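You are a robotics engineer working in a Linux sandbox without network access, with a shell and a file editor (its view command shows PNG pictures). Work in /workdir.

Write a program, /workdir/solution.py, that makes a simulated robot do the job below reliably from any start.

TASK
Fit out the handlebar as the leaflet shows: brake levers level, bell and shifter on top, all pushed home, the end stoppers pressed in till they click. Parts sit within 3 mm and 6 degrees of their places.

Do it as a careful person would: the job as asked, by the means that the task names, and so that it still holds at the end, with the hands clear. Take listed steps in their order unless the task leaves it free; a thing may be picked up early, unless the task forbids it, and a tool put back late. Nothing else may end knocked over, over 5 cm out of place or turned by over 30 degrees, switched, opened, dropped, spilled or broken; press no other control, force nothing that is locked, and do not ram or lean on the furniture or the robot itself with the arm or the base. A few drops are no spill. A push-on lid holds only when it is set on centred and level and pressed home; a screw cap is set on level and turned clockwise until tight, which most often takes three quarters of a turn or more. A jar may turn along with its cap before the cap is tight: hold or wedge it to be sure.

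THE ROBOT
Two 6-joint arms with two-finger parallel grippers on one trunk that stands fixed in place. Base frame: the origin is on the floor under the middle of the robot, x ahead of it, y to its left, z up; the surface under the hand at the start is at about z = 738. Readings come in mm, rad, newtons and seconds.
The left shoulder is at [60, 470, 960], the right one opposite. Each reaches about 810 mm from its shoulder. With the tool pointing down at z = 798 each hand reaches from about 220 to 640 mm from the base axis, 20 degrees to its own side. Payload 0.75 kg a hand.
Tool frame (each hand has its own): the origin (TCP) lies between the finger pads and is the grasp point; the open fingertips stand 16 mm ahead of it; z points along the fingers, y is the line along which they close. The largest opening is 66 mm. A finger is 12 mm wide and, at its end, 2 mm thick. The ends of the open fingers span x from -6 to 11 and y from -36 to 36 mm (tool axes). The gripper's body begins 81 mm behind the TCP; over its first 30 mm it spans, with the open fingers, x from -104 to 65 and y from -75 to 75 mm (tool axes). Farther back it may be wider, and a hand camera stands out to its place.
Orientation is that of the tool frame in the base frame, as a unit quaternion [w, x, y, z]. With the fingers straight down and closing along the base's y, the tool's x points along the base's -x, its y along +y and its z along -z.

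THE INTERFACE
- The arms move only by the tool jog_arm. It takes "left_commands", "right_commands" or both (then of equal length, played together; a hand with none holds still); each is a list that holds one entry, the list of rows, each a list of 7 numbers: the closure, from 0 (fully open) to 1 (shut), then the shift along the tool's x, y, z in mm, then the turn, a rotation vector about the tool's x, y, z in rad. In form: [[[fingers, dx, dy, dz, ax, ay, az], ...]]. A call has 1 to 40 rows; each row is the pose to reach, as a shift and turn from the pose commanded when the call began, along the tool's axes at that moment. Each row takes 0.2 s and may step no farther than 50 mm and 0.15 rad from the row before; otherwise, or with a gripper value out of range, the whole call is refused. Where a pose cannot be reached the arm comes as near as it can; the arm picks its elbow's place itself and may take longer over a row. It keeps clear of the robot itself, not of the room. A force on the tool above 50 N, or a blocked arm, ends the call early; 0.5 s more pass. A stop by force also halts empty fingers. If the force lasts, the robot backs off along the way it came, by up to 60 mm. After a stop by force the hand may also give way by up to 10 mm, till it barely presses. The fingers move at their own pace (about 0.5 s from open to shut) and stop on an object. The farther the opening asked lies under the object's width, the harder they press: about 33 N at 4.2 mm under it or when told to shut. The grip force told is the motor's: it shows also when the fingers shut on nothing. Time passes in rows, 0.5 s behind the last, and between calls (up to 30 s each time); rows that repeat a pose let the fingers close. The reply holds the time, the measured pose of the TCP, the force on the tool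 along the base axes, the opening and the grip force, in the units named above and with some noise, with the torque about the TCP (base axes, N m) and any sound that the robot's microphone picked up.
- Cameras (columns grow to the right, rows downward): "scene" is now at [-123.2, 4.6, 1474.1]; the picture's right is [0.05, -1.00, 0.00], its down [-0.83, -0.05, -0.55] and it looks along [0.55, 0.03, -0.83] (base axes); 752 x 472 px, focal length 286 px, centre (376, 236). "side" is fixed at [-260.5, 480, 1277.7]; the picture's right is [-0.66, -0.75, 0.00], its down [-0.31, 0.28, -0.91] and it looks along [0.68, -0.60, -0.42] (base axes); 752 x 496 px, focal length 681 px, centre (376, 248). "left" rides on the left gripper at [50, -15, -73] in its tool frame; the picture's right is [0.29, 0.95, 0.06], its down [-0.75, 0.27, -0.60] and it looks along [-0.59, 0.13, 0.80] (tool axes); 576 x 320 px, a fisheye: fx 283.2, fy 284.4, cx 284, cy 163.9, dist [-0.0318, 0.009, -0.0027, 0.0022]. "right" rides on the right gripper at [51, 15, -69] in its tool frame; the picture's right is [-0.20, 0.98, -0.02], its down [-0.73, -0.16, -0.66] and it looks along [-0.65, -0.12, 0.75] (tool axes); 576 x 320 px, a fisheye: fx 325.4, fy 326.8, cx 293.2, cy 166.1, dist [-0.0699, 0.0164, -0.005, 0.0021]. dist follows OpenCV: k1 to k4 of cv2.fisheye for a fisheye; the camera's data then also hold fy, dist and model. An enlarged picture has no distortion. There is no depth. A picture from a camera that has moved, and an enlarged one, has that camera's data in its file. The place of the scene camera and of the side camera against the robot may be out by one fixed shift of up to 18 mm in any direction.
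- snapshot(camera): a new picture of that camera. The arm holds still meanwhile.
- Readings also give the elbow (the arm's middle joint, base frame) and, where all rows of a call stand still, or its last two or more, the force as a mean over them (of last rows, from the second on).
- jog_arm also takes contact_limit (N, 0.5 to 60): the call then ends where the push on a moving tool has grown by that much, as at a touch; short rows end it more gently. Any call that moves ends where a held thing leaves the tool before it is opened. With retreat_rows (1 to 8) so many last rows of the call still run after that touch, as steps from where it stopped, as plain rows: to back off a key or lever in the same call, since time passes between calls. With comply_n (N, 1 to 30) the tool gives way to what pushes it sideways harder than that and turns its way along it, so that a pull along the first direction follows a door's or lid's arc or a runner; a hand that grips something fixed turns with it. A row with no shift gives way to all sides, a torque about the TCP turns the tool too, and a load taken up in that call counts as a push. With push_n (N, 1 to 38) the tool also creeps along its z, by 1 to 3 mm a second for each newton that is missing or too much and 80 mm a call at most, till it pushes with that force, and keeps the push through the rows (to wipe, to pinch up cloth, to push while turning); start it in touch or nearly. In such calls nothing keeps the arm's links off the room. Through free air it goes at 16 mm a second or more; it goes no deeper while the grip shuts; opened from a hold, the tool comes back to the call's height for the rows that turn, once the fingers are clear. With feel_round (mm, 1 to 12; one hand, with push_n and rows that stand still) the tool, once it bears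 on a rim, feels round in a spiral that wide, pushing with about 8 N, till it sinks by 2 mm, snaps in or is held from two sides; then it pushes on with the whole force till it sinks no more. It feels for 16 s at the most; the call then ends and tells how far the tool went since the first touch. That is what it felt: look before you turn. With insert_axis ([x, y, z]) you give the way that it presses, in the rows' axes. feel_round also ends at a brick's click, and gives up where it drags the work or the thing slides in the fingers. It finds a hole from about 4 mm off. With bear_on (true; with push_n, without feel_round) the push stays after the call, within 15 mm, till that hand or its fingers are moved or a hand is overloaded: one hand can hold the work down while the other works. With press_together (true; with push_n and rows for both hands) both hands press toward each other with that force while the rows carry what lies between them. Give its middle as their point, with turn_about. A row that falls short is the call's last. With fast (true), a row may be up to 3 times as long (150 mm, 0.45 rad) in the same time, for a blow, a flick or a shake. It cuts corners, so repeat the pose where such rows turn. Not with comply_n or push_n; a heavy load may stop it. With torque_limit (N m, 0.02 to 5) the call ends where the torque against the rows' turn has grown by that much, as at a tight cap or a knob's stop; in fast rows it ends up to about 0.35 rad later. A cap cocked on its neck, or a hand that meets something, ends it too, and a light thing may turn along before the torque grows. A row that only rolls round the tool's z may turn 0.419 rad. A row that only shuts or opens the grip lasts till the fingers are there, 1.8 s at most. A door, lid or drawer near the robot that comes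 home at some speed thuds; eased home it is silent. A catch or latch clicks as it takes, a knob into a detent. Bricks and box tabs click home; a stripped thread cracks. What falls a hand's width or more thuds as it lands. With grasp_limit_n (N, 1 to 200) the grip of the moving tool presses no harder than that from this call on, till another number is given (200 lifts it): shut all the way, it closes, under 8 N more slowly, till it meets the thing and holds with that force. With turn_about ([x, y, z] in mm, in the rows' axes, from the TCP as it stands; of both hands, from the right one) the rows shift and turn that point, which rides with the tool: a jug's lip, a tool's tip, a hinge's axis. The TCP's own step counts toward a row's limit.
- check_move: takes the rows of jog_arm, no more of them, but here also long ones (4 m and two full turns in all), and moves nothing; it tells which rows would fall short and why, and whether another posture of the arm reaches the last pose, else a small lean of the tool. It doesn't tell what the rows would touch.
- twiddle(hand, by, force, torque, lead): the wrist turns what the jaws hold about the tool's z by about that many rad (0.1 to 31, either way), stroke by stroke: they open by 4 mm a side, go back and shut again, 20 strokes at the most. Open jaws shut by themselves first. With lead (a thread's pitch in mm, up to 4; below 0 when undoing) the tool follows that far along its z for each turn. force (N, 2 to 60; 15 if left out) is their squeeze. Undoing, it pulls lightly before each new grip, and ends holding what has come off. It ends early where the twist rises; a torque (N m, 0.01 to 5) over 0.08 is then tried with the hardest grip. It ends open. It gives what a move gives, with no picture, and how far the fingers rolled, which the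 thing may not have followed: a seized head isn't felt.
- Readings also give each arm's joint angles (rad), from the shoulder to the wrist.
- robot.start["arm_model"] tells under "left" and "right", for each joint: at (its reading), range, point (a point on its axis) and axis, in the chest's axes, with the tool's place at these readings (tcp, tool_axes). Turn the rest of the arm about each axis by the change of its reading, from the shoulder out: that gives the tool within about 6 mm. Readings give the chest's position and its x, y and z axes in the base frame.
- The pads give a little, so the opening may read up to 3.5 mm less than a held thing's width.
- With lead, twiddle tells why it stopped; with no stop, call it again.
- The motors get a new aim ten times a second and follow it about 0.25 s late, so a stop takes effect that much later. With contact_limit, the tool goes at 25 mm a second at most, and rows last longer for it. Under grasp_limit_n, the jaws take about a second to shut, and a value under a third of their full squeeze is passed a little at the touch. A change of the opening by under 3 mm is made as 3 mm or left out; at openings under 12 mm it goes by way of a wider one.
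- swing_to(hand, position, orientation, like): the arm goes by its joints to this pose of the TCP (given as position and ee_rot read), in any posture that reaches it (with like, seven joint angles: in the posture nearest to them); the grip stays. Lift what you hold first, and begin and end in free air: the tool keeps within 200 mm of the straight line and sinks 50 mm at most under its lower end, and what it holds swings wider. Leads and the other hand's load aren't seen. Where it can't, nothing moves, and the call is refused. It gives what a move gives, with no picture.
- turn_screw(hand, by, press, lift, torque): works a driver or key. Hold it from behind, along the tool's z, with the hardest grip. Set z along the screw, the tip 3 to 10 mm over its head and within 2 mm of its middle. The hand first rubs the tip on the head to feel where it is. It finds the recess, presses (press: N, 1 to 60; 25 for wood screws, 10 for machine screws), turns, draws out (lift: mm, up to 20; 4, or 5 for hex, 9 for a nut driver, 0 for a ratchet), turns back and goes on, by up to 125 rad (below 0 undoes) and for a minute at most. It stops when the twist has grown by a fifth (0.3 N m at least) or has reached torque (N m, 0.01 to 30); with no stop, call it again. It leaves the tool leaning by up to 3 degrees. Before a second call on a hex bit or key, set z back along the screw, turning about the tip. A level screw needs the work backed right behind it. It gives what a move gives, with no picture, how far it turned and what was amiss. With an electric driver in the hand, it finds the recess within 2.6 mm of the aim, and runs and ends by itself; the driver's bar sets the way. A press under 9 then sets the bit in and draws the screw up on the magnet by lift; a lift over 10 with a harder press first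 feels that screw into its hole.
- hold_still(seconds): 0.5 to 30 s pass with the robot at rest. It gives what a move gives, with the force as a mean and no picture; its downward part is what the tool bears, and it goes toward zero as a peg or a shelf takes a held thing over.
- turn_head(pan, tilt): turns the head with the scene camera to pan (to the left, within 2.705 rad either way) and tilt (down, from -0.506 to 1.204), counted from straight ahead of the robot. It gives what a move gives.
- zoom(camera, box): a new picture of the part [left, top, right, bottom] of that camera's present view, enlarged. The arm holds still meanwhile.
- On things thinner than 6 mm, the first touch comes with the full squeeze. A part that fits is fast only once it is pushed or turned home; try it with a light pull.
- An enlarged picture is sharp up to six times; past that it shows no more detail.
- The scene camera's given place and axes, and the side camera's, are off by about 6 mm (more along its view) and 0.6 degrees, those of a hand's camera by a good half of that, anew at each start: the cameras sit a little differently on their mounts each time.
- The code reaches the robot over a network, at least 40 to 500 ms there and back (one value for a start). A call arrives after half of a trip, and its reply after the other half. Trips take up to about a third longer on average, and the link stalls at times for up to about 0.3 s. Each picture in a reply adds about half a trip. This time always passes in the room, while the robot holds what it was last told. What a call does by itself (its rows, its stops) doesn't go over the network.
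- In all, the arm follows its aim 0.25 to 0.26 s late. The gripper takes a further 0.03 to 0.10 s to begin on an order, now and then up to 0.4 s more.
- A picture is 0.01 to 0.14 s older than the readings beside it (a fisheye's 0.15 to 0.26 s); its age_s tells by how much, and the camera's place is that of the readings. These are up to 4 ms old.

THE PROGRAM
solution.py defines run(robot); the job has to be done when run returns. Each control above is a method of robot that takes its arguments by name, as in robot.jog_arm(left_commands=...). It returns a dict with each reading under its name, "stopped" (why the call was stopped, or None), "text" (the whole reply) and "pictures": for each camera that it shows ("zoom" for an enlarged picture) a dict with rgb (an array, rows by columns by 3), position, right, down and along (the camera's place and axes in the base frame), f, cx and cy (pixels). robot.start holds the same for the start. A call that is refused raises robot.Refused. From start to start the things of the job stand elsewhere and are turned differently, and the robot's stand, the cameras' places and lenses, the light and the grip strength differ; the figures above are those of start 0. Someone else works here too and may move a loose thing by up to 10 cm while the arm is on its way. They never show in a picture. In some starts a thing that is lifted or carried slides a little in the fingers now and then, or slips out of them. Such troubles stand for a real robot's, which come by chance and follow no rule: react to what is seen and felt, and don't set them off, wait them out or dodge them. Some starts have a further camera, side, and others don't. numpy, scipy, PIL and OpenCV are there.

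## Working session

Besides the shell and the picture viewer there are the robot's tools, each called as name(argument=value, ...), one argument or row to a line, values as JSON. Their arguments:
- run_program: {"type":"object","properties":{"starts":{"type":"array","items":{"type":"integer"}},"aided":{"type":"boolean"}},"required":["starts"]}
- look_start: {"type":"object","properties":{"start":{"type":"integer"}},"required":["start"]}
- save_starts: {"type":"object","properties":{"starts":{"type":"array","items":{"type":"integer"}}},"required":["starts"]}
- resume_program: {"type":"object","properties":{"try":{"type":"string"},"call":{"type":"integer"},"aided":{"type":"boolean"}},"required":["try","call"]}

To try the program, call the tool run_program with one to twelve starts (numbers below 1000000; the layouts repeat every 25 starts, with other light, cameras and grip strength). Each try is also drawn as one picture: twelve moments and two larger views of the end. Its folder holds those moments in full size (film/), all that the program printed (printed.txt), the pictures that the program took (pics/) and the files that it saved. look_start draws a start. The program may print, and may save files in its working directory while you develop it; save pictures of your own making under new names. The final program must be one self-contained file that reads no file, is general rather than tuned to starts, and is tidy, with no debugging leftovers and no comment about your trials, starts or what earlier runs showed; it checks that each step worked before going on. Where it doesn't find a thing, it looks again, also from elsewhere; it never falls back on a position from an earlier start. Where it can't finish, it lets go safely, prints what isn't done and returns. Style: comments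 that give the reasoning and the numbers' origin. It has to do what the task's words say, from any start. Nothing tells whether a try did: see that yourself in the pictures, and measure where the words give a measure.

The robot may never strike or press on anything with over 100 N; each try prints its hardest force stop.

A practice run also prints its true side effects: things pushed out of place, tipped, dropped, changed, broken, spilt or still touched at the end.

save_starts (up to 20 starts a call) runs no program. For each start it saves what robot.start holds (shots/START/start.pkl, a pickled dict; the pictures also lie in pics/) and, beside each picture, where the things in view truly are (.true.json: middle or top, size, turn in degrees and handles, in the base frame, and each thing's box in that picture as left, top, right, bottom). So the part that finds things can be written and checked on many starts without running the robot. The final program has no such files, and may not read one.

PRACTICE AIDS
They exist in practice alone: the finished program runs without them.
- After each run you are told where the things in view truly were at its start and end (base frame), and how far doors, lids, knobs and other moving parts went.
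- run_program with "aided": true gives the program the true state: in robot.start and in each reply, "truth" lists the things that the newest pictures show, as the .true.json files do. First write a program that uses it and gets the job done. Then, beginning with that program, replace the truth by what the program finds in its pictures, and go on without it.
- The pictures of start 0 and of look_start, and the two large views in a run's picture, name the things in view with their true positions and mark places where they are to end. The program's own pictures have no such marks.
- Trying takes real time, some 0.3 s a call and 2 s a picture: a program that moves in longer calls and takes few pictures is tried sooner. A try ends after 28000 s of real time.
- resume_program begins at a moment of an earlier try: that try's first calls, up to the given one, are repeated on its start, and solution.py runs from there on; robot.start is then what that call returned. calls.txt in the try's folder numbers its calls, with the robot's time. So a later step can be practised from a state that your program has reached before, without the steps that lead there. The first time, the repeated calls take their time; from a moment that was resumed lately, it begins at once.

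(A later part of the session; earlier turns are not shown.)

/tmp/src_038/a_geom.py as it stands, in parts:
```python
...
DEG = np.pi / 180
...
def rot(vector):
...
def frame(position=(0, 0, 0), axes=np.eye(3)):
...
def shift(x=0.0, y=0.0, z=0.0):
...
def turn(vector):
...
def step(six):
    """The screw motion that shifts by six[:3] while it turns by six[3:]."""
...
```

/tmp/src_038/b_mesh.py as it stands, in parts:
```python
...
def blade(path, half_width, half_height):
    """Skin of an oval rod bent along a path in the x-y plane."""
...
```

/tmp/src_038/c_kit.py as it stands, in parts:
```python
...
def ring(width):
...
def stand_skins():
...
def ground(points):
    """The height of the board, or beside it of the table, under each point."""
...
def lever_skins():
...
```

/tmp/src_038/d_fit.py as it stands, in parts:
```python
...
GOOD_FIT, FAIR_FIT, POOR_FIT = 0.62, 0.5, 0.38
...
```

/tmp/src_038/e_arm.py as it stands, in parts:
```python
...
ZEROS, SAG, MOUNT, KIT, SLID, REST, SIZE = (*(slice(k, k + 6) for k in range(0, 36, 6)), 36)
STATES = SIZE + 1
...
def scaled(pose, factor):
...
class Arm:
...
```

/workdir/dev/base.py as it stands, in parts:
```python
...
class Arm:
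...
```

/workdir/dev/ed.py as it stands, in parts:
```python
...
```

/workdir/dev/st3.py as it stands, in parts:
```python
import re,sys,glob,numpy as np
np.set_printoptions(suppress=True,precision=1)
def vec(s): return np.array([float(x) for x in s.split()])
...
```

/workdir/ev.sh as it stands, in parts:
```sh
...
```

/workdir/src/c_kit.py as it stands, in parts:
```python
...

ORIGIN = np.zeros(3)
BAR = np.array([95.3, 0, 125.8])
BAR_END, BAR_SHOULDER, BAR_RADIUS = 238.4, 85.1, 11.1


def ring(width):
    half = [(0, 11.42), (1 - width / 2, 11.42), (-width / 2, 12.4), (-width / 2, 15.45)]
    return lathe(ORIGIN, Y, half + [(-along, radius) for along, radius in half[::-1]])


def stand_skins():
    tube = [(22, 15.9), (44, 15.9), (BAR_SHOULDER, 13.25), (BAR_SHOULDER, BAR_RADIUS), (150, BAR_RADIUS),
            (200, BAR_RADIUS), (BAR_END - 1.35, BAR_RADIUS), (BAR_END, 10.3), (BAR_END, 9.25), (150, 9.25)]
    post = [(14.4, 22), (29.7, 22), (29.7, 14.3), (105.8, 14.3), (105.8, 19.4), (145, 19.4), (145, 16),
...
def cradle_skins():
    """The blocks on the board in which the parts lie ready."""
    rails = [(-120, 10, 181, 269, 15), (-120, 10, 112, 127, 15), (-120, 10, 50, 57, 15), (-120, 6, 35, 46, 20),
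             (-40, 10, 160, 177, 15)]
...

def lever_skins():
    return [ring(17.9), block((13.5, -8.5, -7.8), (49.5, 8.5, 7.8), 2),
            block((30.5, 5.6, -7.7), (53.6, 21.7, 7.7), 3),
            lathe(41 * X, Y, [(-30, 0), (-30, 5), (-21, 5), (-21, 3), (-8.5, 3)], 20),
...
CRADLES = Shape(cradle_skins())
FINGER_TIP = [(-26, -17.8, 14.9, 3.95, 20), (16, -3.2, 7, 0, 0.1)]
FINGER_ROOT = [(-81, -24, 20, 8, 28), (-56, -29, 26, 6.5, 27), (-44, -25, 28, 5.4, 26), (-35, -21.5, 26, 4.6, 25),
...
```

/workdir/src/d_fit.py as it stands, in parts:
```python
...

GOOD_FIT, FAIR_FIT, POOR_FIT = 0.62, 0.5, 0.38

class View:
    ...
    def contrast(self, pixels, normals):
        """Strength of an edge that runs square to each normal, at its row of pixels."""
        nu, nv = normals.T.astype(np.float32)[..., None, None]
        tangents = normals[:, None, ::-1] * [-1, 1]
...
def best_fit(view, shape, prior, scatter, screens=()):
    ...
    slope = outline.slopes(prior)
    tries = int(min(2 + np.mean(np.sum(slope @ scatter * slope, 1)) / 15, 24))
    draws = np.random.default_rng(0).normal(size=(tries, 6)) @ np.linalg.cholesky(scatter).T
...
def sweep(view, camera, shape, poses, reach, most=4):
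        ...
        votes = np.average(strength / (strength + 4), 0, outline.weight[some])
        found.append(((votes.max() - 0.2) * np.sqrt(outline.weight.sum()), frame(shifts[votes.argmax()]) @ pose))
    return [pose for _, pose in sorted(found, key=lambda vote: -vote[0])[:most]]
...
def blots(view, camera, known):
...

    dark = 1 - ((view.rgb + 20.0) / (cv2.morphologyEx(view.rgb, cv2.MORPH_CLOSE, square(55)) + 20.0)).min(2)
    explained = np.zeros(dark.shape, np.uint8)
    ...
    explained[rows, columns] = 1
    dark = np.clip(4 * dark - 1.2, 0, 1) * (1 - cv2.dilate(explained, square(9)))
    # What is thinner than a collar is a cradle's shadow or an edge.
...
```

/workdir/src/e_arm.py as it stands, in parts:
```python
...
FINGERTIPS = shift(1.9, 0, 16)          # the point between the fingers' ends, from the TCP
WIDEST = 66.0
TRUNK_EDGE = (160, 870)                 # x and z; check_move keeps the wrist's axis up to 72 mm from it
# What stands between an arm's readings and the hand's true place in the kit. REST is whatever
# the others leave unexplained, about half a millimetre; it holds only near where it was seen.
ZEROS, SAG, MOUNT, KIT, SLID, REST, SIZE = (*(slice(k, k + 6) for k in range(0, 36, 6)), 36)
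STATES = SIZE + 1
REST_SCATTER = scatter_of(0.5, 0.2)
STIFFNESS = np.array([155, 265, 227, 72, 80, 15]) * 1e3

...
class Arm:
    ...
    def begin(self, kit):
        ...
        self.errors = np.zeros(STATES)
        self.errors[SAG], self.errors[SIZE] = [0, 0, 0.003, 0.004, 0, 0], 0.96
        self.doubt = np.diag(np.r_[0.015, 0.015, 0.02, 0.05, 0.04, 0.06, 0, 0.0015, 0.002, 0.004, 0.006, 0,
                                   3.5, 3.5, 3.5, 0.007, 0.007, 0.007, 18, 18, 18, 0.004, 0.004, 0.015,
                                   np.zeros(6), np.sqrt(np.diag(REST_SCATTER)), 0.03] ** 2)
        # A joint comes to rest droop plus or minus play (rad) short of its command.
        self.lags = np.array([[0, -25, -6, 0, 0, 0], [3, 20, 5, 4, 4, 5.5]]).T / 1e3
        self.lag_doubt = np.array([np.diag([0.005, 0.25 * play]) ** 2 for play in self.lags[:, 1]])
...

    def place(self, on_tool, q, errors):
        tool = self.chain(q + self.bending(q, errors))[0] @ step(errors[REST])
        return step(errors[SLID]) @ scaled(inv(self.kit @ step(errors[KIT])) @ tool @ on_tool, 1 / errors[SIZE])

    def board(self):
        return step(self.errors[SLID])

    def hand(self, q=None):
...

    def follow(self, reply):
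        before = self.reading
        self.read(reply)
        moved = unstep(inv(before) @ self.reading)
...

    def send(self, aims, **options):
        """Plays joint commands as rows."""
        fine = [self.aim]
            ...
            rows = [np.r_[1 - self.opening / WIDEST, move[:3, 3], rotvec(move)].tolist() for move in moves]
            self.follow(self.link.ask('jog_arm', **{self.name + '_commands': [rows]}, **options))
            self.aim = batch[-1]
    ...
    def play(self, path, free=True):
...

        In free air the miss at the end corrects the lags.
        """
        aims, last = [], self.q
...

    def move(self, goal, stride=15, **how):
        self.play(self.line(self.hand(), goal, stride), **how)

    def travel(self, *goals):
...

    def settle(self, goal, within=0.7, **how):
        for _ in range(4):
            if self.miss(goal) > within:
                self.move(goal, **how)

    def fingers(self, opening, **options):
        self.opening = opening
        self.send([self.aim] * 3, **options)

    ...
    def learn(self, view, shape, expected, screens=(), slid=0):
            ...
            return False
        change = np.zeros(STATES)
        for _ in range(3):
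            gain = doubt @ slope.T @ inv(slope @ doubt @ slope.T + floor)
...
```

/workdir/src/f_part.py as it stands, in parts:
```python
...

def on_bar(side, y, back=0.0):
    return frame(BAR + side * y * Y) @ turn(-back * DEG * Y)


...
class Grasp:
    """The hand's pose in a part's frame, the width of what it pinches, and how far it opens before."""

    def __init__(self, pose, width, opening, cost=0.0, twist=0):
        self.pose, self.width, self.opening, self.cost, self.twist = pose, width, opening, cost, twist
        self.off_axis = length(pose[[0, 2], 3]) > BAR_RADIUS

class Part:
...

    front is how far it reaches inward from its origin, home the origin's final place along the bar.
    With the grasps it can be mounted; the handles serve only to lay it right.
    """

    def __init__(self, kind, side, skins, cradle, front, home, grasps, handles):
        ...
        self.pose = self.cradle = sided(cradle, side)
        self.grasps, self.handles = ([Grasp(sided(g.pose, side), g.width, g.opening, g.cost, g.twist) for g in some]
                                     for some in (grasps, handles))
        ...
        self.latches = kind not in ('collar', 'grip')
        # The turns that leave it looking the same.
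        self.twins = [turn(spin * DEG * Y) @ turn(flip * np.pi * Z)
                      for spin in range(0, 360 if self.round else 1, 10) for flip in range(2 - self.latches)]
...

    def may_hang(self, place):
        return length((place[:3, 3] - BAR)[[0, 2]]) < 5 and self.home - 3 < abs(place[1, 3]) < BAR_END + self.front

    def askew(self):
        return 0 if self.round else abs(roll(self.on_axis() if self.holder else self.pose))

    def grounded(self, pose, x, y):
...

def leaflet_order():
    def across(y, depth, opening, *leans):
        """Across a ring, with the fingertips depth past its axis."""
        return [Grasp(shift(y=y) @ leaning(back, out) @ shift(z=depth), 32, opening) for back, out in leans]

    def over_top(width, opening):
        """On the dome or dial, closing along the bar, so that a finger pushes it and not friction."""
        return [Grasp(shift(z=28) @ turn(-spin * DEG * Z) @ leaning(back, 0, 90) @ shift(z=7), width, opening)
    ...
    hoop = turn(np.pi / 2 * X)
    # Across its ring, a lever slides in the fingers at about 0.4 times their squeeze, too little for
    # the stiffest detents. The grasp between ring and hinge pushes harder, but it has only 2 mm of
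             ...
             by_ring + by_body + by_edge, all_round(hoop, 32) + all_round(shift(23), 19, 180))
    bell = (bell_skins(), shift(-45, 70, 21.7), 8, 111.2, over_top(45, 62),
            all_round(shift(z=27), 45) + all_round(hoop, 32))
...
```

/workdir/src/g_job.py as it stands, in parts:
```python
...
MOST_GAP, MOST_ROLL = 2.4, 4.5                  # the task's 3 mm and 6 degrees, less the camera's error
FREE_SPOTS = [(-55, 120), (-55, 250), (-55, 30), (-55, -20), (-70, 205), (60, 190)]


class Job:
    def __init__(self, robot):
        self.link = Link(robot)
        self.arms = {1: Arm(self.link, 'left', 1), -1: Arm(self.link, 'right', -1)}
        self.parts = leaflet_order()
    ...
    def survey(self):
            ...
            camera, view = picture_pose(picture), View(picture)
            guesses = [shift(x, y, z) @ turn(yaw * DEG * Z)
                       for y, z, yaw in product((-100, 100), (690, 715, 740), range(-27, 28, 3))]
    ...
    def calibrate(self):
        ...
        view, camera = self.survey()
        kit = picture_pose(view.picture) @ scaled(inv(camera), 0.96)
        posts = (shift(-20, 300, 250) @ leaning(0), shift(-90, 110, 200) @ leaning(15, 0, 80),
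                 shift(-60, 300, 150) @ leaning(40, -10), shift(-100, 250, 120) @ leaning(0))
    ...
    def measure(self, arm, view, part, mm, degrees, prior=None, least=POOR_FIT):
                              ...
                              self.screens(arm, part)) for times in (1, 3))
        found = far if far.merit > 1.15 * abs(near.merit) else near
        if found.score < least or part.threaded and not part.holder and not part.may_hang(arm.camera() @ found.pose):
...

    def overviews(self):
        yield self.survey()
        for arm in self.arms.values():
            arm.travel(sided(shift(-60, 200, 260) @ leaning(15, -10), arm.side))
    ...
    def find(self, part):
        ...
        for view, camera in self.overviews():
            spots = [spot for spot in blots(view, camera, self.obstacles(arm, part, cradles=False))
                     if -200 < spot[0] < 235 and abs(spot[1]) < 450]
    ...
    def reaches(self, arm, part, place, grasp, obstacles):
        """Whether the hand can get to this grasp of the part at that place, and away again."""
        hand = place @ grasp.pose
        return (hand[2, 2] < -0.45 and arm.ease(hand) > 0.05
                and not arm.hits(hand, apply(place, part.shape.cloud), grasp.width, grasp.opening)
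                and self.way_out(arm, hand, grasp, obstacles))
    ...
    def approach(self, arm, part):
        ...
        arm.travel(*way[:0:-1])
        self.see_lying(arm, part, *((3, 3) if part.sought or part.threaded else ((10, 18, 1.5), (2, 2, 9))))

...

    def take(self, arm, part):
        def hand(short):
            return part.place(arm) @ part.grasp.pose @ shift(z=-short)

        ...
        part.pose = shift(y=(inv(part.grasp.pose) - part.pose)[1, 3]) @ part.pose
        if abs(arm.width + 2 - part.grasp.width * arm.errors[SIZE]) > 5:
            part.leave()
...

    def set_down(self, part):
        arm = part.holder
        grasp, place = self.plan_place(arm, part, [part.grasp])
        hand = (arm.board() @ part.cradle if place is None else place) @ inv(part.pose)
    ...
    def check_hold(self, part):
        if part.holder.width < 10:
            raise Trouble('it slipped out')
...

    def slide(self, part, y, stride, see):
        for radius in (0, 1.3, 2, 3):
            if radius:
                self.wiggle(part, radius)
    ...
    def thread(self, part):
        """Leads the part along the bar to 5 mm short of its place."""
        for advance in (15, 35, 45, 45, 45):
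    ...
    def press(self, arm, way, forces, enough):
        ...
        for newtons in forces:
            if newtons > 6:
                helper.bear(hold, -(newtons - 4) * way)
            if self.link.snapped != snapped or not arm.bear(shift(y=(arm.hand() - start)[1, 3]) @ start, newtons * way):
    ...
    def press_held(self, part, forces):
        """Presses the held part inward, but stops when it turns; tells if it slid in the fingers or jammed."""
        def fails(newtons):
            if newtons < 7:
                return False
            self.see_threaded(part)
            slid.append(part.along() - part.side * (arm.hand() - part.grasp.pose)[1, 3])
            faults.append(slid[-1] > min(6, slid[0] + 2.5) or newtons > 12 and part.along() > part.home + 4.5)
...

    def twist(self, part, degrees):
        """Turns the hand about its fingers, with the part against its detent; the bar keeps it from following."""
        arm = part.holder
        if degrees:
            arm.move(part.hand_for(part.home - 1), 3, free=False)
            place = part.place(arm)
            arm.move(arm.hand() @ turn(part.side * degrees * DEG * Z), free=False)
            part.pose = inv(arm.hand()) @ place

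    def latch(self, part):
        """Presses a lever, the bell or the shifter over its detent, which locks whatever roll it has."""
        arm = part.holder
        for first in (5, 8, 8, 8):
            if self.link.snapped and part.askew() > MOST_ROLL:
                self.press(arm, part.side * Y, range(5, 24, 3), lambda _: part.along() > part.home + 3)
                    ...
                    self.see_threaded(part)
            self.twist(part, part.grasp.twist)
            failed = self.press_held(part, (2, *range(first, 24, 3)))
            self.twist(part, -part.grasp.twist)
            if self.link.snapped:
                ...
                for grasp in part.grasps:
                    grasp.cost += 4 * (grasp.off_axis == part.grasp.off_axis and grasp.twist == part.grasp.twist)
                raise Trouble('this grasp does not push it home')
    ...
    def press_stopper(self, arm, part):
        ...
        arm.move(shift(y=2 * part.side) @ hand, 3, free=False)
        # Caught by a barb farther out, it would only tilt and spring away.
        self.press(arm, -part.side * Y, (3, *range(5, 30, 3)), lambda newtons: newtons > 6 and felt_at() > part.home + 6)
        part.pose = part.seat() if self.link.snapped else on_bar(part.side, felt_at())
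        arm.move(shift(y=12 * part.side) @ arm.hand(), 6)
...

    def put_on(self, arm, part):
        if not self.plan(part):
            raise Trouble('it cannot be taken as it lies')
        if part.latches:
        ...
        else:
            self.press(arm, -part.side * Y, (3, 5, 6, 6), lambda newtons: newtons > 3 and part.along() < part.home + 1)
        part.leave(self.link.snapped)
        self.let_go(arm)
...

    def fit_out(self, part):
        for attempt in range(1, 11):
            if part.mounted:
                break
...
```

run_program(
  starts=[34,46,26,35,18],
  aided=true,
)

```text
start 34: the program ran to its end; ended at 232 s after 117 calls; force stops 0; side effects: none; picture: runs/043_start34/film.png
truly, at the start (base frame, mm): grip collar middle [327.0, 131.0, 784.0], turned 4.0 degrees; handlebar grip middle [320.0, 234.0, 784.0], turned -176.0 degrees; grip collar middle [343.0, -105.0, 784.0], turned 4.0 degrees; handlebar grip middle [350.0, -209.0, 784.0], turned -176.0 degrees; brake lever middle [431.0, 219.0, 788.0], turned 8.0 degrees; bicycle bell middle [400.0, 86.0, 790.0], turned 4.0 degrees; bar end stopper middle [332.0, 57.0, 784.0], turned 4.0 degrees; brake lever middle [458.0, -178.0, 788.0], turned 0.0 degrees; thumb shifter middle [402.0, -52.0, 785.0], turned 4.0 degrees; bar end stopper middle [338.0, -32.0, 784.0], turned 4.0 degrees; handlebar board middle [453.0, 21.0, 762.0], turned -86.0 degrees; handlebar stand middle [527.0, 26.0, 833.0], turned -86.0 degrees
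truly, at the end (base frame, mm): grip collar middle [327.0, 131.0, 784.0], turned 4.0 degrees; handlebar grip middle [320.0, 234.0, 784.0], turned -176.0 degrees; grip collar middle [344.0, -106.0, 784.0], turned 4.0 degrees; handlebar grip middle [351.0, -209.0, 784.0], turned -176.0 degrees; brake lever middle [566.0, 158.0, 881.0], turned 4.0 degrees; bicycle bell middle [400.0, 86.0, 790.0], turned 4.0 degrees; bar end stopper middle [332.0, 57.0, 784.0], turned 4.0 degrees; brake lever middle [584.0, -99.0, 881.0], turned 4.0 degrees; thumb shifter middle [403.0, -52.0, 785.0], turned 4.0 degrees; bar end stopper middle [338.0, -32.0, 784.0], turned 4.0 degrees; handlebar stand middle [528.0, 26.0, 833.0], turned -86.0 degrees; handlebar board middle [453.0, 21.0, 762.0], turned -86.0 degrees; rusty bearing middle [673.0, 242.0, 770.0], turned 94.0 degrees; yellow cycling jersey middle [586.0, -475.0, 781.0], its own corners (two of the hem, then the upper outer ends) [[615.0, -533.0, 748.0], [565.0, -486.0, 748.0], [590.0, -369.0, 748.0], [624.0, -448.0, 747.0]], the middle of its top edge [607.0, -458.0, 823.0], 17% lying open; scrap tray middle [681.0, 347.0, 759.0], turned -86.0 degrees; handlebar leaflet middle [819.0, -39.0, 875.0], turned -69.0 degrees

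start 46: the program ran to its end; ended at 266 s after 123 calls; force stops 0; side effects: none; picture: runs/043_start46/film.png
truly, at the start (base frame, mm): grip collar middle [344.0, 127.0, 784.0], turned -7.0 degrees; handlebar grip middle [355.0, 225.0, 784.0], turned 173.0 degrees; grip collar middle [318.0, -97.0, 784.0], turned -7.0 degrees; handlebar grip middle [307.0, -195.0, 784.0], turned 173.0 degrees; brake lever middle [457.0, 191.0, 788.0], turned -2.0 degrees; bicycle bell middle [405.0, 72.0, 790.0], turned -7.0 degrees; bar end stopper middle [336.0, 57.0, 784.0], turned -7.0 degrees; brake lever middle [414.0, -186.0, 788.0], turned -11.0 degrees; thumb shifter middle [392.0, -78.0, 786.0], turned -18.0 degrees; bar end stopper middle [326.0, -28.0, 784.0], turned -7.0 degrees; handlebar stand middle [513.0, -6.0, 831.0], turned -97.0 degrees; handlebar board middle [443.0, 2.0, 763.0], turned -97.0 degrees
truly, at the end (base frame, mm): grip collar middle [344.0, 127.0, 784.0], turned -7.0 degrees; handlebar grip middle [356.0, 225.0, 784.0], turned 173.0 degrees; grip collar middle [318.0, -98.0, 784.0], turned -7.0 degrees; handlebar grip middle [307.0, -196.0, 784.0], turned 173.0 degrees; brake lever middle [573.0, 110.0, 877.0], turned -7.0 degrees; bicycle bell middle [405.0, 72.0, 790.0], turned -7.0 degrees; bar end stopper middle [336.0, 57.0, 784.0], turned -7.0 degrees; brake lever middle [544.0, -134.0, 877.0], turned -7.0 degrees; thumb shifter middle [392.0, -78.0, 786.0], turned -18.0 degrees; bar end stopper middle [326.0, -28.0, 784.0], turned -7.0 degrees; handlebar stand middle [514.0, -7.0, 831.0], turned -97.0 degrees; handlebar board middle [443.0, 2.0, 763.0], turned -97.0 degrees; rusty bearing middle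 [700.0, 178.0, 772.0], turned 83.0 degrees; yellow cycling jersey middle [484.0, -510.0, 783.0], its own corners (two of the hem, then the upper outer ends) [[501.0, -572.0, 750.0], [460.0, -517.0, 750.0], [507.0, -406.0, 750.0], [525.0, -490.0, 749.0]], the middle of its top edge [507.0, -497.0, 825.0], 17% lying open; scrap tray middle [772.0, 264.0, 761.0], turned -130.0 degrees; handlebar leaflet middle [770.0, -165.0, 872.0], turned -90.0 degrees

start 26: the program ran to its end; ended at 228 s after 120 calls; force stops 0; side effects: none; picture: runs/043_start26/film.png
truly, at the start (base frame, mm): grip collar middle [292.0, 135.0, 784.0], turned 6.0 degrees; handlebar grip middle [282.0, 236.0, 784.0], turned -174.0 degrees; grip collar middle [315.0, -96.0, 784.0], turned 6.0 degrees; handlebar grip middle [325.0, -197.0, 784.0], turned -174.0 degrees; brake lever middle [391.0, 225.0, 789.0], turned 10.0 degrees; bicycle bell middle [367.0, 116.0, 791.0], turned 1.0 degrees; bar end stopper middle [299.0, 63.0, 784.0], turned 6.0 degrees; brake lever middle [430.0, -165.0, 789.0], turned 1.0 degrees; thumb shifter middle [370.0, -20.0, 786.0], turned 11.0 degrees; bar end stopper middle [308.0, -24.0, 784.0], turned 6.0 degrees; handlebar stand middle [491.0, 38.0, 833.0], turned -84.0 degrees; handlebar board middle [419.0, 31.0, 763.0], turned -84.0 degrees
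truly, at the end (base frame, mm): grip collar middle [292.0, 135.0, 784.0], turned 6.0 degrees; handlebar grip middle [282.0, 236.0, 784.0], turned -174.0 degrees; grip collar middle [315.0, -96.0, 784.0], turned 6.0 degrees; handlebar grip middle [325.0, -198.0, 784.0], turned -174.0 degrees; brake lever middle [526.0, 169.0, 880.0], turned 6.0 degrees; bicycle bell middle [368.0, 115.0, 791.0], turned 1.0 degrees; bar end stopper middle [299.0, 63.0, 784.0], turned 6.0 degrees; brake lever middle [551.0, -83.0, 880.0], turned 6.0 degrees; thumb shifter middle [370.0, -20.0, 786.0], turned 11.0 degrees; bar end stopper middle [308.0, -24.0, 784.0], turned 6.0 degrees; handlebar stand middle [492.0, 38.0, 833.0], turned -84.0 degrees; handlebar board middle [419.0, 31.0, 763.0], turned -84.0 degrees; rusty bearing middle [633.0, 258.0, 771.0], turned 96.0 degrees; yellow cycling jersey middle [567.0, -460.0, 783.0], its own corners (two of the hem, then the upper outer ends) [[598.0, -518.0, 749.0], [546.0, -472.0, 749.0], [568.0, -354.0, 749.0], [604.0, -432.0, 749.0]], the middle of its top edge [587.0, -443.0, 825.0], 17% lying open; scrap tray middle [679.0, 372.0, 760.0], turned -89.0 degrees; handlebar leaflet middle [730.0, -11.0, 882.0], turned -73.0 degrees

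start 35: the program ran to its end; ended at 232 s after 123 calls; force stops 0; side effects: none; picture: runs/043_start35/film.png
truly, at the start (base frame, mm): grip collar middle [286.0, 63.0, 775.0], turned 14.0 degrees; handlebar grip middle [262.0, 162.0, 775.0], turned -166.0 degrees; grip collar middle [340.0, -164.0, 775.0], turned 14.0 degrees; handlebar grip middle [364.0, -264.0, 775.0], turned -166.0 degrees; brake lever middle [373.0, 166.0, 779.0], turned 18.0 degrees; bicycle bell middle [364.0, 32.0, 781.0], turned 14.0 degrees; bar end stopper middle [303.0, -8.0, 775.0], turned 14.0 degrees; brake lever middle [464.0, -217.0, 779.0], turned 9.0 degrees; thumb shifter middle [404.0, -126.0, 777.0], turned 12.0 degrees; bar end stopper middle [323.0, -94.0, 775.0], turned 14.0 degrees; handlebar stand middle [498.0, -6.0, 824.0], turned -76.0 degrees; handlebar board middle [427.0, -23.0, 754.0], turned -76.0 degrees; rusty bearing middle [607.0, 231.0, 762.0], turned 104.0 degrees; scrap tray middle [582.0, 346.0, 751.0], turned -35.0 degrees
truly, at the end (base frame, mm): grip collar middle [286.0, 63.0, 775.0], turned 13.0 degrees; handlebar grip middle [262.0, 162.0, 775.0], turned -167.0 degrees; grip collar middle [340.0, -164.0, 775.0], turned 13.0 degrees; handlebar grip middle [364.0, -264.0, 775.0], turned -167.0 degrees; brake lever middle [514.0, 128.0, 871.0], turned 13.0 degrees; bicycle bell middle [364.0, 32.0, 781.0], turned 13.0 degrees; bar end stopper middle [303.0, -8.0, 775.0], turned 13.0 degrees; brake lever middle [573.0, -120.0, 871.0], turned 13.0 degrees; thumb shifter middle [404.0, -126.0, 777.0], turned 12.0 degrees; bar end stopper middle [324.0, -94.0, 775.0], turned 13.0 degrees; handlebar stand middle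 [498.0, -7.0, 824.0], turned -77.0 degrees; handlebar board middle [427.0, -24.0, 754.0], turned -77.0 degrees; rusty bearing middle [607.0, 231.0, 762.0], turned 104.0 degrees; yellow cycling jersey middle [640.0, -490.0, 773.0], its own corners (two of the hem, then the upper outer ends) [[678.0, -543.0, 739.0], [621.0, -505.0, 739.0], [626.0, -385.0, 739.0], [673.0, -457.0, 739.0]], the middle of its top edge [657.0, -470.0, 815.0], 17% lying open; scrap tray middle [582.0, 346.0, 751.0], turned -35.0 degrees

start 18: the program ran to its end; ended at 281 s after 118 calls; force stops 0; side effects: none; picture: runs/043_start18/film.png
truly, at the start (base frame, mm): grip collar middle [336.0, 216.0, 778.0], turned 12.0 degrees; handlebar grip middle [315.0, 314.0, 778.0], turned -168.0 degrees; grip collar middle [385.0, -6.0, 778.0], turned 12.0 degrees; handlebar grip middle [406.0, -104.0, 778.0], turned -168.0 degrees; brake lever middle [423.0, 315.0, 783.0], turned 17.0 degrees; bicycle bell middle [412.0, 184.0, 785.0], turned 12.0 degrees; bar end stopper middle [352.0, 147.0, 778.0], turned 12.0 degrees; brake lever middle [505.0, -60.0, 783.0], turned 8.0 degrees; thumb shifter middle [448.0, 34.0, 780.0], turned -1.0 degrees; bar end stopper middle [370.0, 63.0, 778.0], turned 12.0 degrees; handlebar board middle [472.0, 129.0, 757.0], turned -78.0 degrees; handlebar stand middle [542.0, 144.0, 826.0], turned -78.0 degrees
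truly, at the end (base frame, mm): grip collar middle [337.0, 216.0, 778.0], turned 12.0 degrees; handlebar grip middle [316.0, 314.0, 778.0], turned -168.0 degrees; grip collar middle [385.0, -6.0, 778.0], turned 12.0 degrees; handlebar grip middle [407.0, -104.0, 778.0], turned -168.0 degrees; brake lever middle [561.0, 275.0, 871.0], turned 12.0 degrees; bicycle bell middle [413.0, 184.0, 785.0], turned 12.0 degrees; bar end stopper middle [352.0, 147.0, 778.0], turned 12.0 degrees; brake lever middle [613.0, 33.0, 872.0], turned 12.0 degrees; thumb shifter middle [448.0, 34.0, 780.0], turned -1.0 degrees; bar end stopper middle [370.0, 63.0, 778.0], turned 12.0 degrees; handlebar stand middle [542.0, 144.0, 826.0], turned -78.0 degrees; handlebar board middle [473.0, 129.0, 757.0], turned -78.0 degrees; rusty bearing middle [658.0, 379.0, 766.0], turned 102.0 degrees; yellow cycling jersey middle [675.0, -342.0, 777.0], its own corners (two of the hem, then the upper outer ends) [[712.0, -395.0, 744.0], [656.0, -356.0, 744.0], [664.0, -236.0, 744.0], [709.0, -310.0, 743.0]], the middle of its top edge [693.0, -322.0, 819.0], 17% lying open; handlebar leaflet middle [785.0, 128.0, 871.0], turned -91.0 degrees; scrap tray middle [699.0, 491.0, 755.0], turned -93.0 degrees
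```

```bash
cd /workdir && python dev/st3.py lever 043; ./ev.sh 043; for s in 26 34 35 46 18; do grep "PART" runs/043_start$s/trace.txt | awk '{ if ($0 ~ /\) \[[-0-9. ]* -?(9[0-9]|10[0-9])\.?[0-9]* /) print }' | sed 's/.*|roll| \([-0-9.]*\)).*roll \(.*\)/\1,\2/' | tr '\n' ' '; echo; done
```

```text
18l z28.4 short -0.7 side 0.2 w 28.2 8:96.5/-4.6  SNAP
18r z28.0 short -1.3 side 0.8 w 28.2   SNAP
26l z28.7 short 0.0 side 0.8 w 29.0   SNAP
26r z27.9 short 0.0 side 1.4 w 29.0 8:95.8/-1.5  SNAP
34l z28.0 short -0.1 side 0.6 w 29.4   SNAP
34r z27.4 short 0.3 side 0.3 w 29.4 8:96.2/-2.8  SNAP
35l z28.4 short 0.4 side 0.4 w 29.0 8:95.0/-2.7  SNAP
35r z28.1 short -0.3 side 0.8 w 29.0 8:96.3/-3.8  SNAP
46l z26.5 short 0.7 side 0.7 w 27.9 8:95.3/-3.9  SNAP
46r z27.6 short 0.4 side 1.2 w 27.9 8:94.9/-2.1  SNAP
== 043_start18: 0 calibrate;22 l.lever;60 snap;72 r.lever;106 snap;
== 043_start26: 0 calibrate;22 l.lever;57 snap;69 r.lever;108 snap;
== 043_start34: 0 calibrate;22 l.lever;57 snap;69 r.lever;105 snap;
== 043_start35: 0 calibrate;22 l.lever;63 snap;75 r.lever;111 snap;
== 043_start46: 0 calibrate;22 l.lever;62 snap;74 r.lever;111 snap;
0.3,-0.8 1.3,1.1 1.3,1.1 0.7,-0.1 0.5,-0.1 0.7,0.3 0.7,0.2 
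0.7,-0.1 0.7,0.8 0.7,1.3 0.0,-0.1 0.5,0.2 0.0,0.4 0.0,0.3 
0.0,0.1 0.5,0.2 0.7,0.5 0.7,0.6 1.3,0.2 1.8,0.8 1.3,0.7 1.3,1.0 
0.7,0.1 1.1,1.3 1.4,1.3 1.4,2.1 0.7,-0.1 0.4,0.6 1.4,0.7 0.7,1.7 
0.7,0.4 2.6,2.3 2.8,2.2 2.8,2.4 0.7,0.3 0.7,0.5 0.7,0.1 
```

```bash
cd /workdir && cat > /tmp/e.py <<'EOF'
exec(open('dev/ed.py').read())
between(G,"    def twist(","    def latch(",'''    def twist(self, part, degrees):
        """Twists the pinch on a lever's ring, with the ring against its detent.

        Pinched squarely, the ring slides in the fingers at 0.4 times their squeeze, too little for a
        stiff detent. Twisted by 18 degrees, one finger bears on its outer edge and adds half as much.
        """
        arm = part.holder
        if not part.grasp.off_axis:
            arm.move(part.hand_for(part.home - 1), 3, free=False)
            place = part.place(arm)
            arm.move(arm.hand() @ turn(part.side * degrees * DEG * Z), free=False)
            part.pose = inv(arm.hand()) @ place

''')
sub(G,"self.twist(part, part.grasp.twist)","self.twist(part, 18)")
sub(G,"self.twist(part, -part.grasp.twist)","self.twist(part, -18)")
sub(G,"grasp.cost += 4 * (grasp.off_axis == part.grasp.off_axis and grasp.twist == part.grasp.twist)","grasp.cost += 3 * (grasp.off_axis == part.grasp.off_axis)")
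sub(F,'''    def __init__(self, pose, width, opening, cost=0.0, twist=0):
        self.pose, self.width, self.opening, self.cost, self.twist = pose, width, opening, cost, twist
''','''    def __init__(self, pose, width, opening, cost=0.0):
        self.pose, self.width, self.opening, self.cost = pose, width, opening, cost
''')
sub(F,"g.width, g.opening, g.cost, g.twist) for g in some]","g.width, g.opening, g.cost) for g in some]")
between(F,"    # Across its ring, a lever slides","    bell = (",'''    # A lever's second grasp, between ring and hinge, pushes harder than the one across its ring,
    # but it has only 2 mm of room and takes 6 cm more reach.
    by_body = [Grasp(shift(26.5, 0, 4) @ leaning(back, 0, 90), 18.5, 32, back / 20) for back in (35, 40)]
    lever = (lever_skins(), frame((-36.7, 165.6, 30.3), rot(np.radians([18.5, 22.5, 0]))), 9, 94.2,
             across(3, 4, 38, (50, 0), (50, 10), (50, -8), (50, 20)) + by_body,
             all_round(hoop, 32) + all_round(shift(23), 19, 180))
''')
EOF
python /tmp/e.py; ./s.sh 041_start68 66 78 r;  python cs.py 400 3 041/68:69,75,79
```

```text
66 r travel at [-29.1 -260.4 199.7] err [0.9 -0.4 -0.3] [-0.1 -0.2 -0.1] P [-2 -1 1] w 33.1
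67 >> fit_out right lever
67 >> mount right lever
68 r travel at [-55.1 -162.1 70.1] err [-0.1 2.7 2.7] [0.4 -0.3 -0] P [2 0 -4] w 38.0
69 fit lever 0.25 n44 [9.8 11.9 0.4] [1 0.4 -3] /0.18
69 TROUBLE mount it is not where it should be
69 >> clear right lever
70 r move at [-75.5 -157.4 107.5] err [-0 1.4 -2.6] [-0 0 0.1] P [-3 -1 0] w 38.0
71 r travel at [-30.4 -260.9 200.3] err [-0.4 -0.9 0.3] [0 0.1 0] P [-1 -1 3] w 38.0
73 >> find right lever
73 >> inspect right lever
74 r travel at [-17.8 -194.2 94.6] err [0.7 0.2 6.9] [0.2 -0.5 -0.1] P [1 1 -1] w 65.7
75 fit lever 0.66 n144 [-0.3 -1 0.6] [-1.2 0.7 1.2] /0.65 /0.65 /0.65
76 r travel at [-18.8 -195 189.4] err [-0.3 -0.5 -0.6] [-0.1 -0 -0] P [-3 -2 5] w 65.7
77 r travel at [-29.9 -260.1 197.9] err [0.1 -0.1 -2.1] [-0.1 0.1 0.2] P [1 0 -2] w 65.7
77 >> mount right lever
78 r travel at [-38.2 -146.8 61.2] err [-0.1 0.4 0.7] [0 -0.1 -0.3] P [3 2 -4] w 38.0
```

View /workdir/v/o.png

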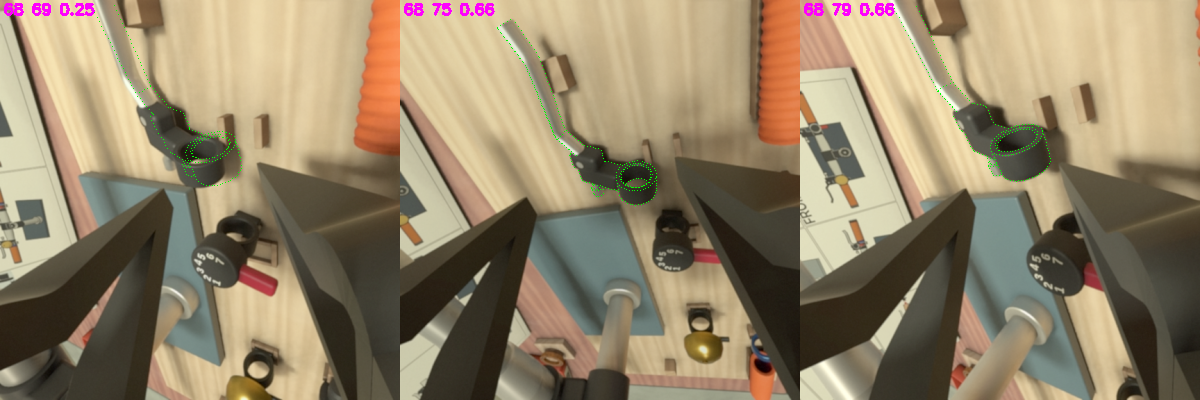

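```bash
cd /workdir && ls shots | tr '\n' ' '; ls runs/041_start50/pics | head -4; python - <<'EOF'
import glob,cv2,numpy as np
ims=[]
for d in sorted(glob.glob('/workdir/runs/041*'))+sorted(glob.glob('/workdir/runs/038*'))[:4]:
    f=sorted(glob.glob(d+'/pics/*zoom*.png'))[0];im=cv2.imread(f);ims.append(im)
print(ims[0].shape)
EOF
```

```text
0 1 10 11 12 13 14 15 16 17 18 19 2 20 21 22 23 24 3 4 5 6 7 8 9 000_left.json
000_left.png
000_right.json
000_right.png
(472, 752, 3)
```

```bash
cd /workdir && python - <<'EOF'
import glob,cv2,numpy as np
ims=[]
for d in sorted(glob.glob('/workdir/runs/041*')):
    f=sorted(glob.glob(d+'/pics/*zoom*.png'))[0];im=cv2.imread(f);ims.append(im[0:210,130:600])
m=np.vstack([np.hstack(ims[i:i+3]) for i in range(0,12,3)]);cv2.imwrite('/workdir/v/o.png',m)
EOF
```

```text
(no output)
```

View /workdir/v/o.png

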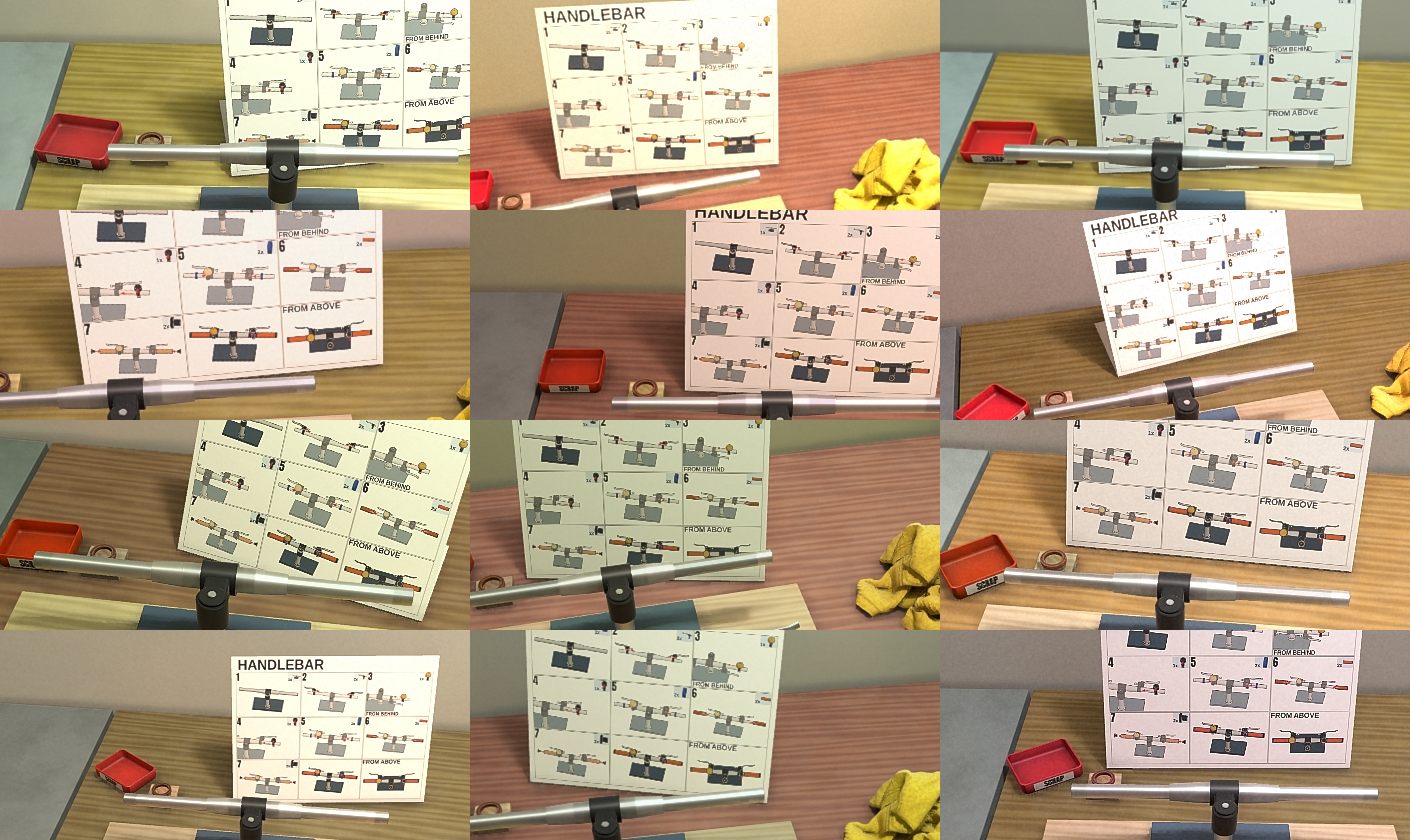

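```bash
cd /workdir && cp -r src /tmp/src_043 && cat > /tmp/e.py <<'EOF'
exec(open('dev/ed.py').read())
sub(A,"import re\n",'''"""Fits out a handlebar as its leaflet shows: levers, bell, shifter, collars, grips, end stoppers.

The rings clear the bar by 0.3 mm, while the arms' readings are off by millimetres and degrees,
so everything is steered by sight. The outlines of the kit's shapes are fitted to the edges in the
pictures: the head finds the kit roughly, then each hand's camera learns how its arm errs, and
measures each part on the board, in the fingers and on the bar.

The force readings are mostly joint friction, so a push is made by winding up the joints' springs,
while the other hand holds the loose stand. A part counts as mounted when it is seen in its place
with the hand off it and, if it has a catch, was heard to snap in. After a step that fails, the
part is laid down or sought, and then mounted afresh.

Poses are 4 by 4 matrices; lengths are in mm and forces in N.
"""
import re
''')
# kit
sub(C,'''def ring(width):
''','''def ring(width):
    """A clamp ring; its bore has a chamfer of 1 mm, which is all that leads it onto the bar."""
''')
sub(C,'''def lever_skins():
''','''def lever_skins():
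    """Ring, body, hinge, cable adjuster and blade."""
''')
sub(C,'''def stand_skins():
''','''def stand_skins():
    """Base plate, post, stem, clamp and the two halves of the bar."""
''')
sub(C,'''    """The blocks on the board in which the parts lie ready."""
''','''    """The blocks on the board in which the parts lie ready; rails are (x, half gap, y from, y to, top)."""
''')
sub(C,"FINGER_TIP = [","# The fingers, as the hand's own camera shows them.\nFINGER_TIP = [")
# fit
sub(D,"GOOD_FIT, FAIR_FIT","""# A fit's score is the share of its outline that lies on edges. Chance gives up to a third; a true
# fit gives a half even where dark parts lie before a dark ground.
GOOD_FIT, FAIR_FIT""")
sub(D,'''        """Strength of an edge that runs square to each normal, at its row of pixels."""
''','''        """Strength of an edge square to each normal, at its row of pixels; none if over 34 degrees askew."""
''')
sub(D,"    tries = int(min(2 +","    # One fit catches edges from about 4 pixels away, so it covers some 15 square pixels of the doubt.\n    tries = int(min(2 +")
sub(D,"        found.append(((votes.max()","        # Grain alone gets a fifth of the votes, and a longer outline is less likely to match by chance.\n        found.append(((votes.max()")
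sub(D,"    dark = 1 - ((view.rgb","    # No part is over 55 mm thick, so closing by that much leaves the bare wood to compare with.\n    dark = 1 - ((view.rgb")
sub(D,"    dark = np.clip(4 * dark","    # A shadow darkens the wood by up to 30 percent, a part by over half in at least one colour.\n    dark = np.clip(4 * dark")
# arm
sub(E,"WIDEST = 66.0\n","WIDEST = 66.0                           # the gripper's largest opening\n")
sub(E,'''# What stands between an arm's readings and the hand's true place in the kit. REST is whatever
# the others leave unexplained, about half a millimetre; it holds only near where it was seen.
''','''# What stands between an arm's readings and the hand's true place in the kit: the joints' zeros and
# sag, the camera's mount, the board's pose, how far the stand has slid on it, and the kit's size.
# REST is what they leave unexplained, about half a millimetre; it holds only near where it was seen.
''')
sub(E,"STIFFNESS = np","# N mm per rad, from the shoulder out: how a joint's torque reading grows with its lag.\nSTIFFNESS = np")
sub(E,'''        self.errors[SAG], self.errors[SIZE] = [0, 0, 0.003, 0.004, 0, 0], 0.96
''','''        self.errors[SAG], self.errors[SIZE] = [0, 0, 0.003, 0.004, 0, 0], USUAL_SIZE
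        # The doubts follow the robot's data: 2 to 6 degrees at the hand, mostly from the light wrist;
        # 3.5 mm and 0.4 degrees for its camera; 18 mm for the head's; some percent for the size.
''')
sub(C,"ORIGIN = np.zeros(3)\nBAR = np.array([95.3, 0, 125.8])\n","USUAL_SIZE = 0.96                       # true mm to one of the kit's, till the hands have measured it\nORIGIN = np.zeros(3)\nBAR = np.array([95.3, 0, 125.8])        # the middle of the bar's axis\n")
sub(G,"scaled(inv(camera), 0.96)","scaled(inv(camera), USUAL_SIZE)")
sub(E,"        # A joint comes to rest droop plus or minus play (rad) short of its command.\n",
"        # A joint comes to rest droop plus or minus play (rad) short of its command. These first\n        # values are the mean and half the difference of its misses when moved to and fro.\n")
sub(E,'''    def place(self, on_tool, q, errors):
''','''    def place(self, on_tool, q, errors):
        """The true pose, in the stand's frame, of something that rides on the tool."""
''')
sub(E,'''    def board(self):
''','''    def board(self):
        """The board's pose in the stand's frame, which is the kit's till the stand slides."""
''')
sub(E,'''    def follow(self, reply):
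''','''    def follow(self, reply):
        """Takes in the readings after a move; REST fades over about 150 mm or 0.6 rad."""
''')
sub(E,'''    def send(self, aims, **options):
        """Plays joint commands as rows."""''','''    def send(self, aims):
        """Plays joint commands as rows, safely within the 50 mm and 0.15 rad that a row may step."""''')
sub(E,"[rows]}, **options))","[rows]}))")
sub(E,'''    def fingers(self, opening, **options):
        self.opening = opening
        self.send([self.aim] * 3, **options)''','''    def fingers(self, opening):
        self.opening = opening
        self.send([self.aim] * 3)''')
sub(E,'''    def move(self, goal, stride=15, **how):
        self.play(self.line(self.hand(), goal, stride), **how)
''','''    def move(self, goal, stride=15, free=True):
        """Goes straight to a pose of the fingertips, stride mm a row; free tells that nothing is touched."""
        self.play(self.line(self.hand(), goal, stride), free)
''')
sub(E,'''    def settle(self, goal, within=0.7, **how):
        for _ in range(4):
            if self.miss(goal) > within:
                self.move(goal, **how)''','''    def settle(self, goal, within):
        for _ in range(4):
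            if self.miss(goal) > within:
                self.move(goal)''')
sub(E,"        In free air the miss at the end corrects the lags.\n","        The last row is repeated for the 0.25 s that the arm follows late. Unless something may have\n        stopped the hand, its miss at the end corrects the lags, by a Kalman step for each joint.\n")
sub(E,"        change = np.zeros(STATES)\n","        # An iterated Kalman step, since the first corrections are too large to be linear.\n        change = np.zeros(STATES)\n")
# parts
sub(F,'''def on_bar(side, y, back=0.0):
''','''def on_bar(side, y, back=0.0):
    """The pose on the bar's axis y from its middle, rolled back by so many degrees."""
''')
sub(F,'''    """The hand's pose in a part's frame, the width of what it pinches, and how far it opens before."""
''','''    """The hand's pose in a part's frame, the width of what it pinches, and how far it opens before.

    Its cost counts against the joints' ease, which runs from 0 to 1, when a grasp is chosen.
    """
''')
sub(F,'''    front is how far it reaches inward from its origin, home the origin's final place along the bar.
    With the grasps it can be mounted; the handles serve only to lay it right.
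''','''    cradle is the pose that the board's blocks give it, and so where to look for it first. front is
    how far it reaches inward from its origin, home the origin's final place along the bar.
    With the grasps it can be mounted; the handles serve only to lay it right.
''')
sub(F,'''    def askew(self):
''','''    def askew(self):
        """By how many degrees it is rolled off its seat."""
''')
sub(F,'''    def may_hang(self, place):
''','''    def may_hang(self, place):
        """Whether that place is on the free stretch of the bar."""
''')
sub(F,'''def leaflet_order():
''','''def leaflet_order():
    """The parts in the order of the leaflet's steps. Their homes add up from the bar's shoulder.

    Grasps lean back, which saves reach. Those on the collar and the stopper also lean outboard,
    which keeps the tapered fingers off the part before.
    """
''')
sub(F,"        # The turns that leave it looking the same.\n","        # The turns that leave it looking the same; collars and grips are also alike at both ends.\n")
# job
sub(G,"FREE_SPOTS = [","# Bare stretches of the board between the cradles and beside the stand, on a part's own half.\nFREE_SPOTS = [")
sub(G,'''class Job:
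''','''class Job:
    """The two arms and the parts, and the steps by which a part is found, taken and mounted."""

''')
sub(G,'''            guesses = [shift(x, y, z)''','''            # The search covers what both arms reach. A wrong height stands in for the unknown size.
            guesses = [shift(x, y, z)''')
sub(G,'''        posts = (shift(-20''','''        # The postures differ widely at the wrist, which tells the joints' errors apart.
        posts = (shift(-20''')
sub(G,"        found = far if far.merit","        # The looser fit always gains a little, so it has to be clearly better.\n        found = far if far.merit")
sub(G,'''    def overviews(self):
''','''    def overviews(self):
        """Yields views of the board, each with its camera's pose: the head's, then each hand's."""
''')
sub(G,"            spots = [spot for spot in blots","            # A part may roll a hand's length off the board; farther out stand other things.\n            spots = [spot for spot in blots")
sub(G,'''        """Whether the hand can get to this grasp of the part at that place, and away again."""
        hand = place @ grasp.pose
''','''        """Whether the hand can get to this grasp of the part at that place, and away again."""
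        hand = place @ grasp.pose
        # Leaning by over 63 degrees, the wrist would come down on the table.
''')
sub(G,"        self.see_lying(arm, part, *((3, 3)","        # A cradle fixes a part's height and tilt, but lets it shift and turn.\n        self.see_lying(arm, part, *((3, 3)")
sub(G,'''    def take(self, arm, part):
''','''    def take(self, arm, part):
        """Looks once more with the fingertips just short of the part, then goes in and shuts them."""
''')
sub(G,"        if abs(arm.width + 2","        # The pads give by about 2 mm.\n        if abs(arm.width + 2")
sub(G,'''    def set_down(self, part):
''','''    def set_down(self, part):
        """Lays the held part on the board; it may settle otherwise, so it has to be sought again."""
''')
sub(G,"        if part.holder.width < 10:","        # The thinnest thing pinched, the stopper's stem, is 17 mm across.\n        if part.holder.width < 10:")
sub(G,'''    def slide(self, part, y, stride, see):
''','''    def slide(self, part, y, stride, see):
        """Slides the part to y, wiggling it ever wider if it sticks; the soft arm may trail by 5 mm."""
''')
sub(G,'''        """Leads the part along the bar to 5 mm short of its place."""''','''        """Leads the part along the bar to 5 mm short of its place, with a look after each stretch."""''')
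sub(G,"            if newtons > 6:\n                helper.bear(hold","            # The stand's own friction takes the first few newtons.\n            if newtons > 6:\n                helper.bear(hold")
sub(G,'''        """Presses the held part inward, but stops when it turns; tells if it slid in the fingers or jammed."""
''','''        """Presses the held part inward, but stops when it turns; tells if it slid in the fingers or jammed.

        A finger is 10 mm wide, so a slide of 6 mm is near its last hold. A detent stops a part
        1 to 2 mm short of home; what stops it farther out is a jam.
        """
''')
sub(G,'''        self.press(arm, -part.side * Y, (3, *range(5, 30, 3)), lambda newtons: newtons > 6 and felt_at() > part.home + 6)
''','''        self.press(arm, -part.side * Y, range(2, 30, 3), lambda newtons: newtons > 6 and felt_at() > part.home + 6)
''')
sub(G,"        # Caught by a barb farther out, it would only tilt and spring away.\n","        # A push fit takes up to 28 N. Caught by a barb farther out, it would only tilt and spring away.\n")
sub(G,'''    def put_on(self, arm, part):
''','''    def put_on(self, arm, part):
        """Takes the part, threads it, presses it home, lets go and sees where it sits."""
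''')
sub(G,"        else:\n            self.press(arm, -part.side * Y, (3, 5","        else:\n            # Collars and grips slide freely, and only have to touch the part before.\n            self.press(arm, -part.side * Y, (3, 5")
sub(G,'''    def fit_out(self, part):
''','''    def fit_out(self, part):
        """Tries to mount one part. Repeated troubles may come from the calibration, so it is renewed."""
''')
EOF
python /tmp/e.py && cat src/[a-h]*.py > /tmp/final.py && python dev/lint.py /tmp/final.py; grep -n "^# ---" -B3 /tmp/final.py | cut -c1-60; grep -n "settle(\|\.move(.*, [a-z]*=" src/*.py | grep -v free= | cut -c1-120; python -m pycodestyle --version; python -m pyflakes --version
```

```text
undefined set()
unused {'__init__', '_'}
unknown attrs {'append'}
long lines []
26-DEG = np.pi / 180
27-
28-
29:# -------------------------------------------------------
--
72-    return vectors / np.maximum(length(vectors), 1e-12)[.
73-
74-
75:# -------------------------------------------------------
--
281-HAND = np.array([(-78, -110, 72, -99, 60), (-77, -30, 72
282-                 (-26, -17, 14, 4, 20), (14.5, -2.5, 6.3
283-
284:# ------------------------------------------------------
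--
494-    return camera[:3, 3] + rays * (15 - camera[2, 3]) / 
495-
496-
497:# ------------------------------------------------------
--
833-        return self.learn(view, Shape(tip + mirrored(tip
834-
835-
836:# ------------------------------------------------------
--
997-        ('collar', collar, (1, -1)), ('grip', grip, (1, 
998-
999-
1000:# -----------------------------------------------------
src/e_arm.py:273:    def settle(self, goal, within):
src/g_job.py:270:        arm.settle(hand(17), 2)
src/g_job.py:377:            arm.settle(part.hand_for(mouth + 3), 1.2)
src/g_job.py:418:        arm.settle(hand @ shift(z=14), 1.5)
python3.13: No module named pycodestyle
python3.13: No module named pyflakes
```

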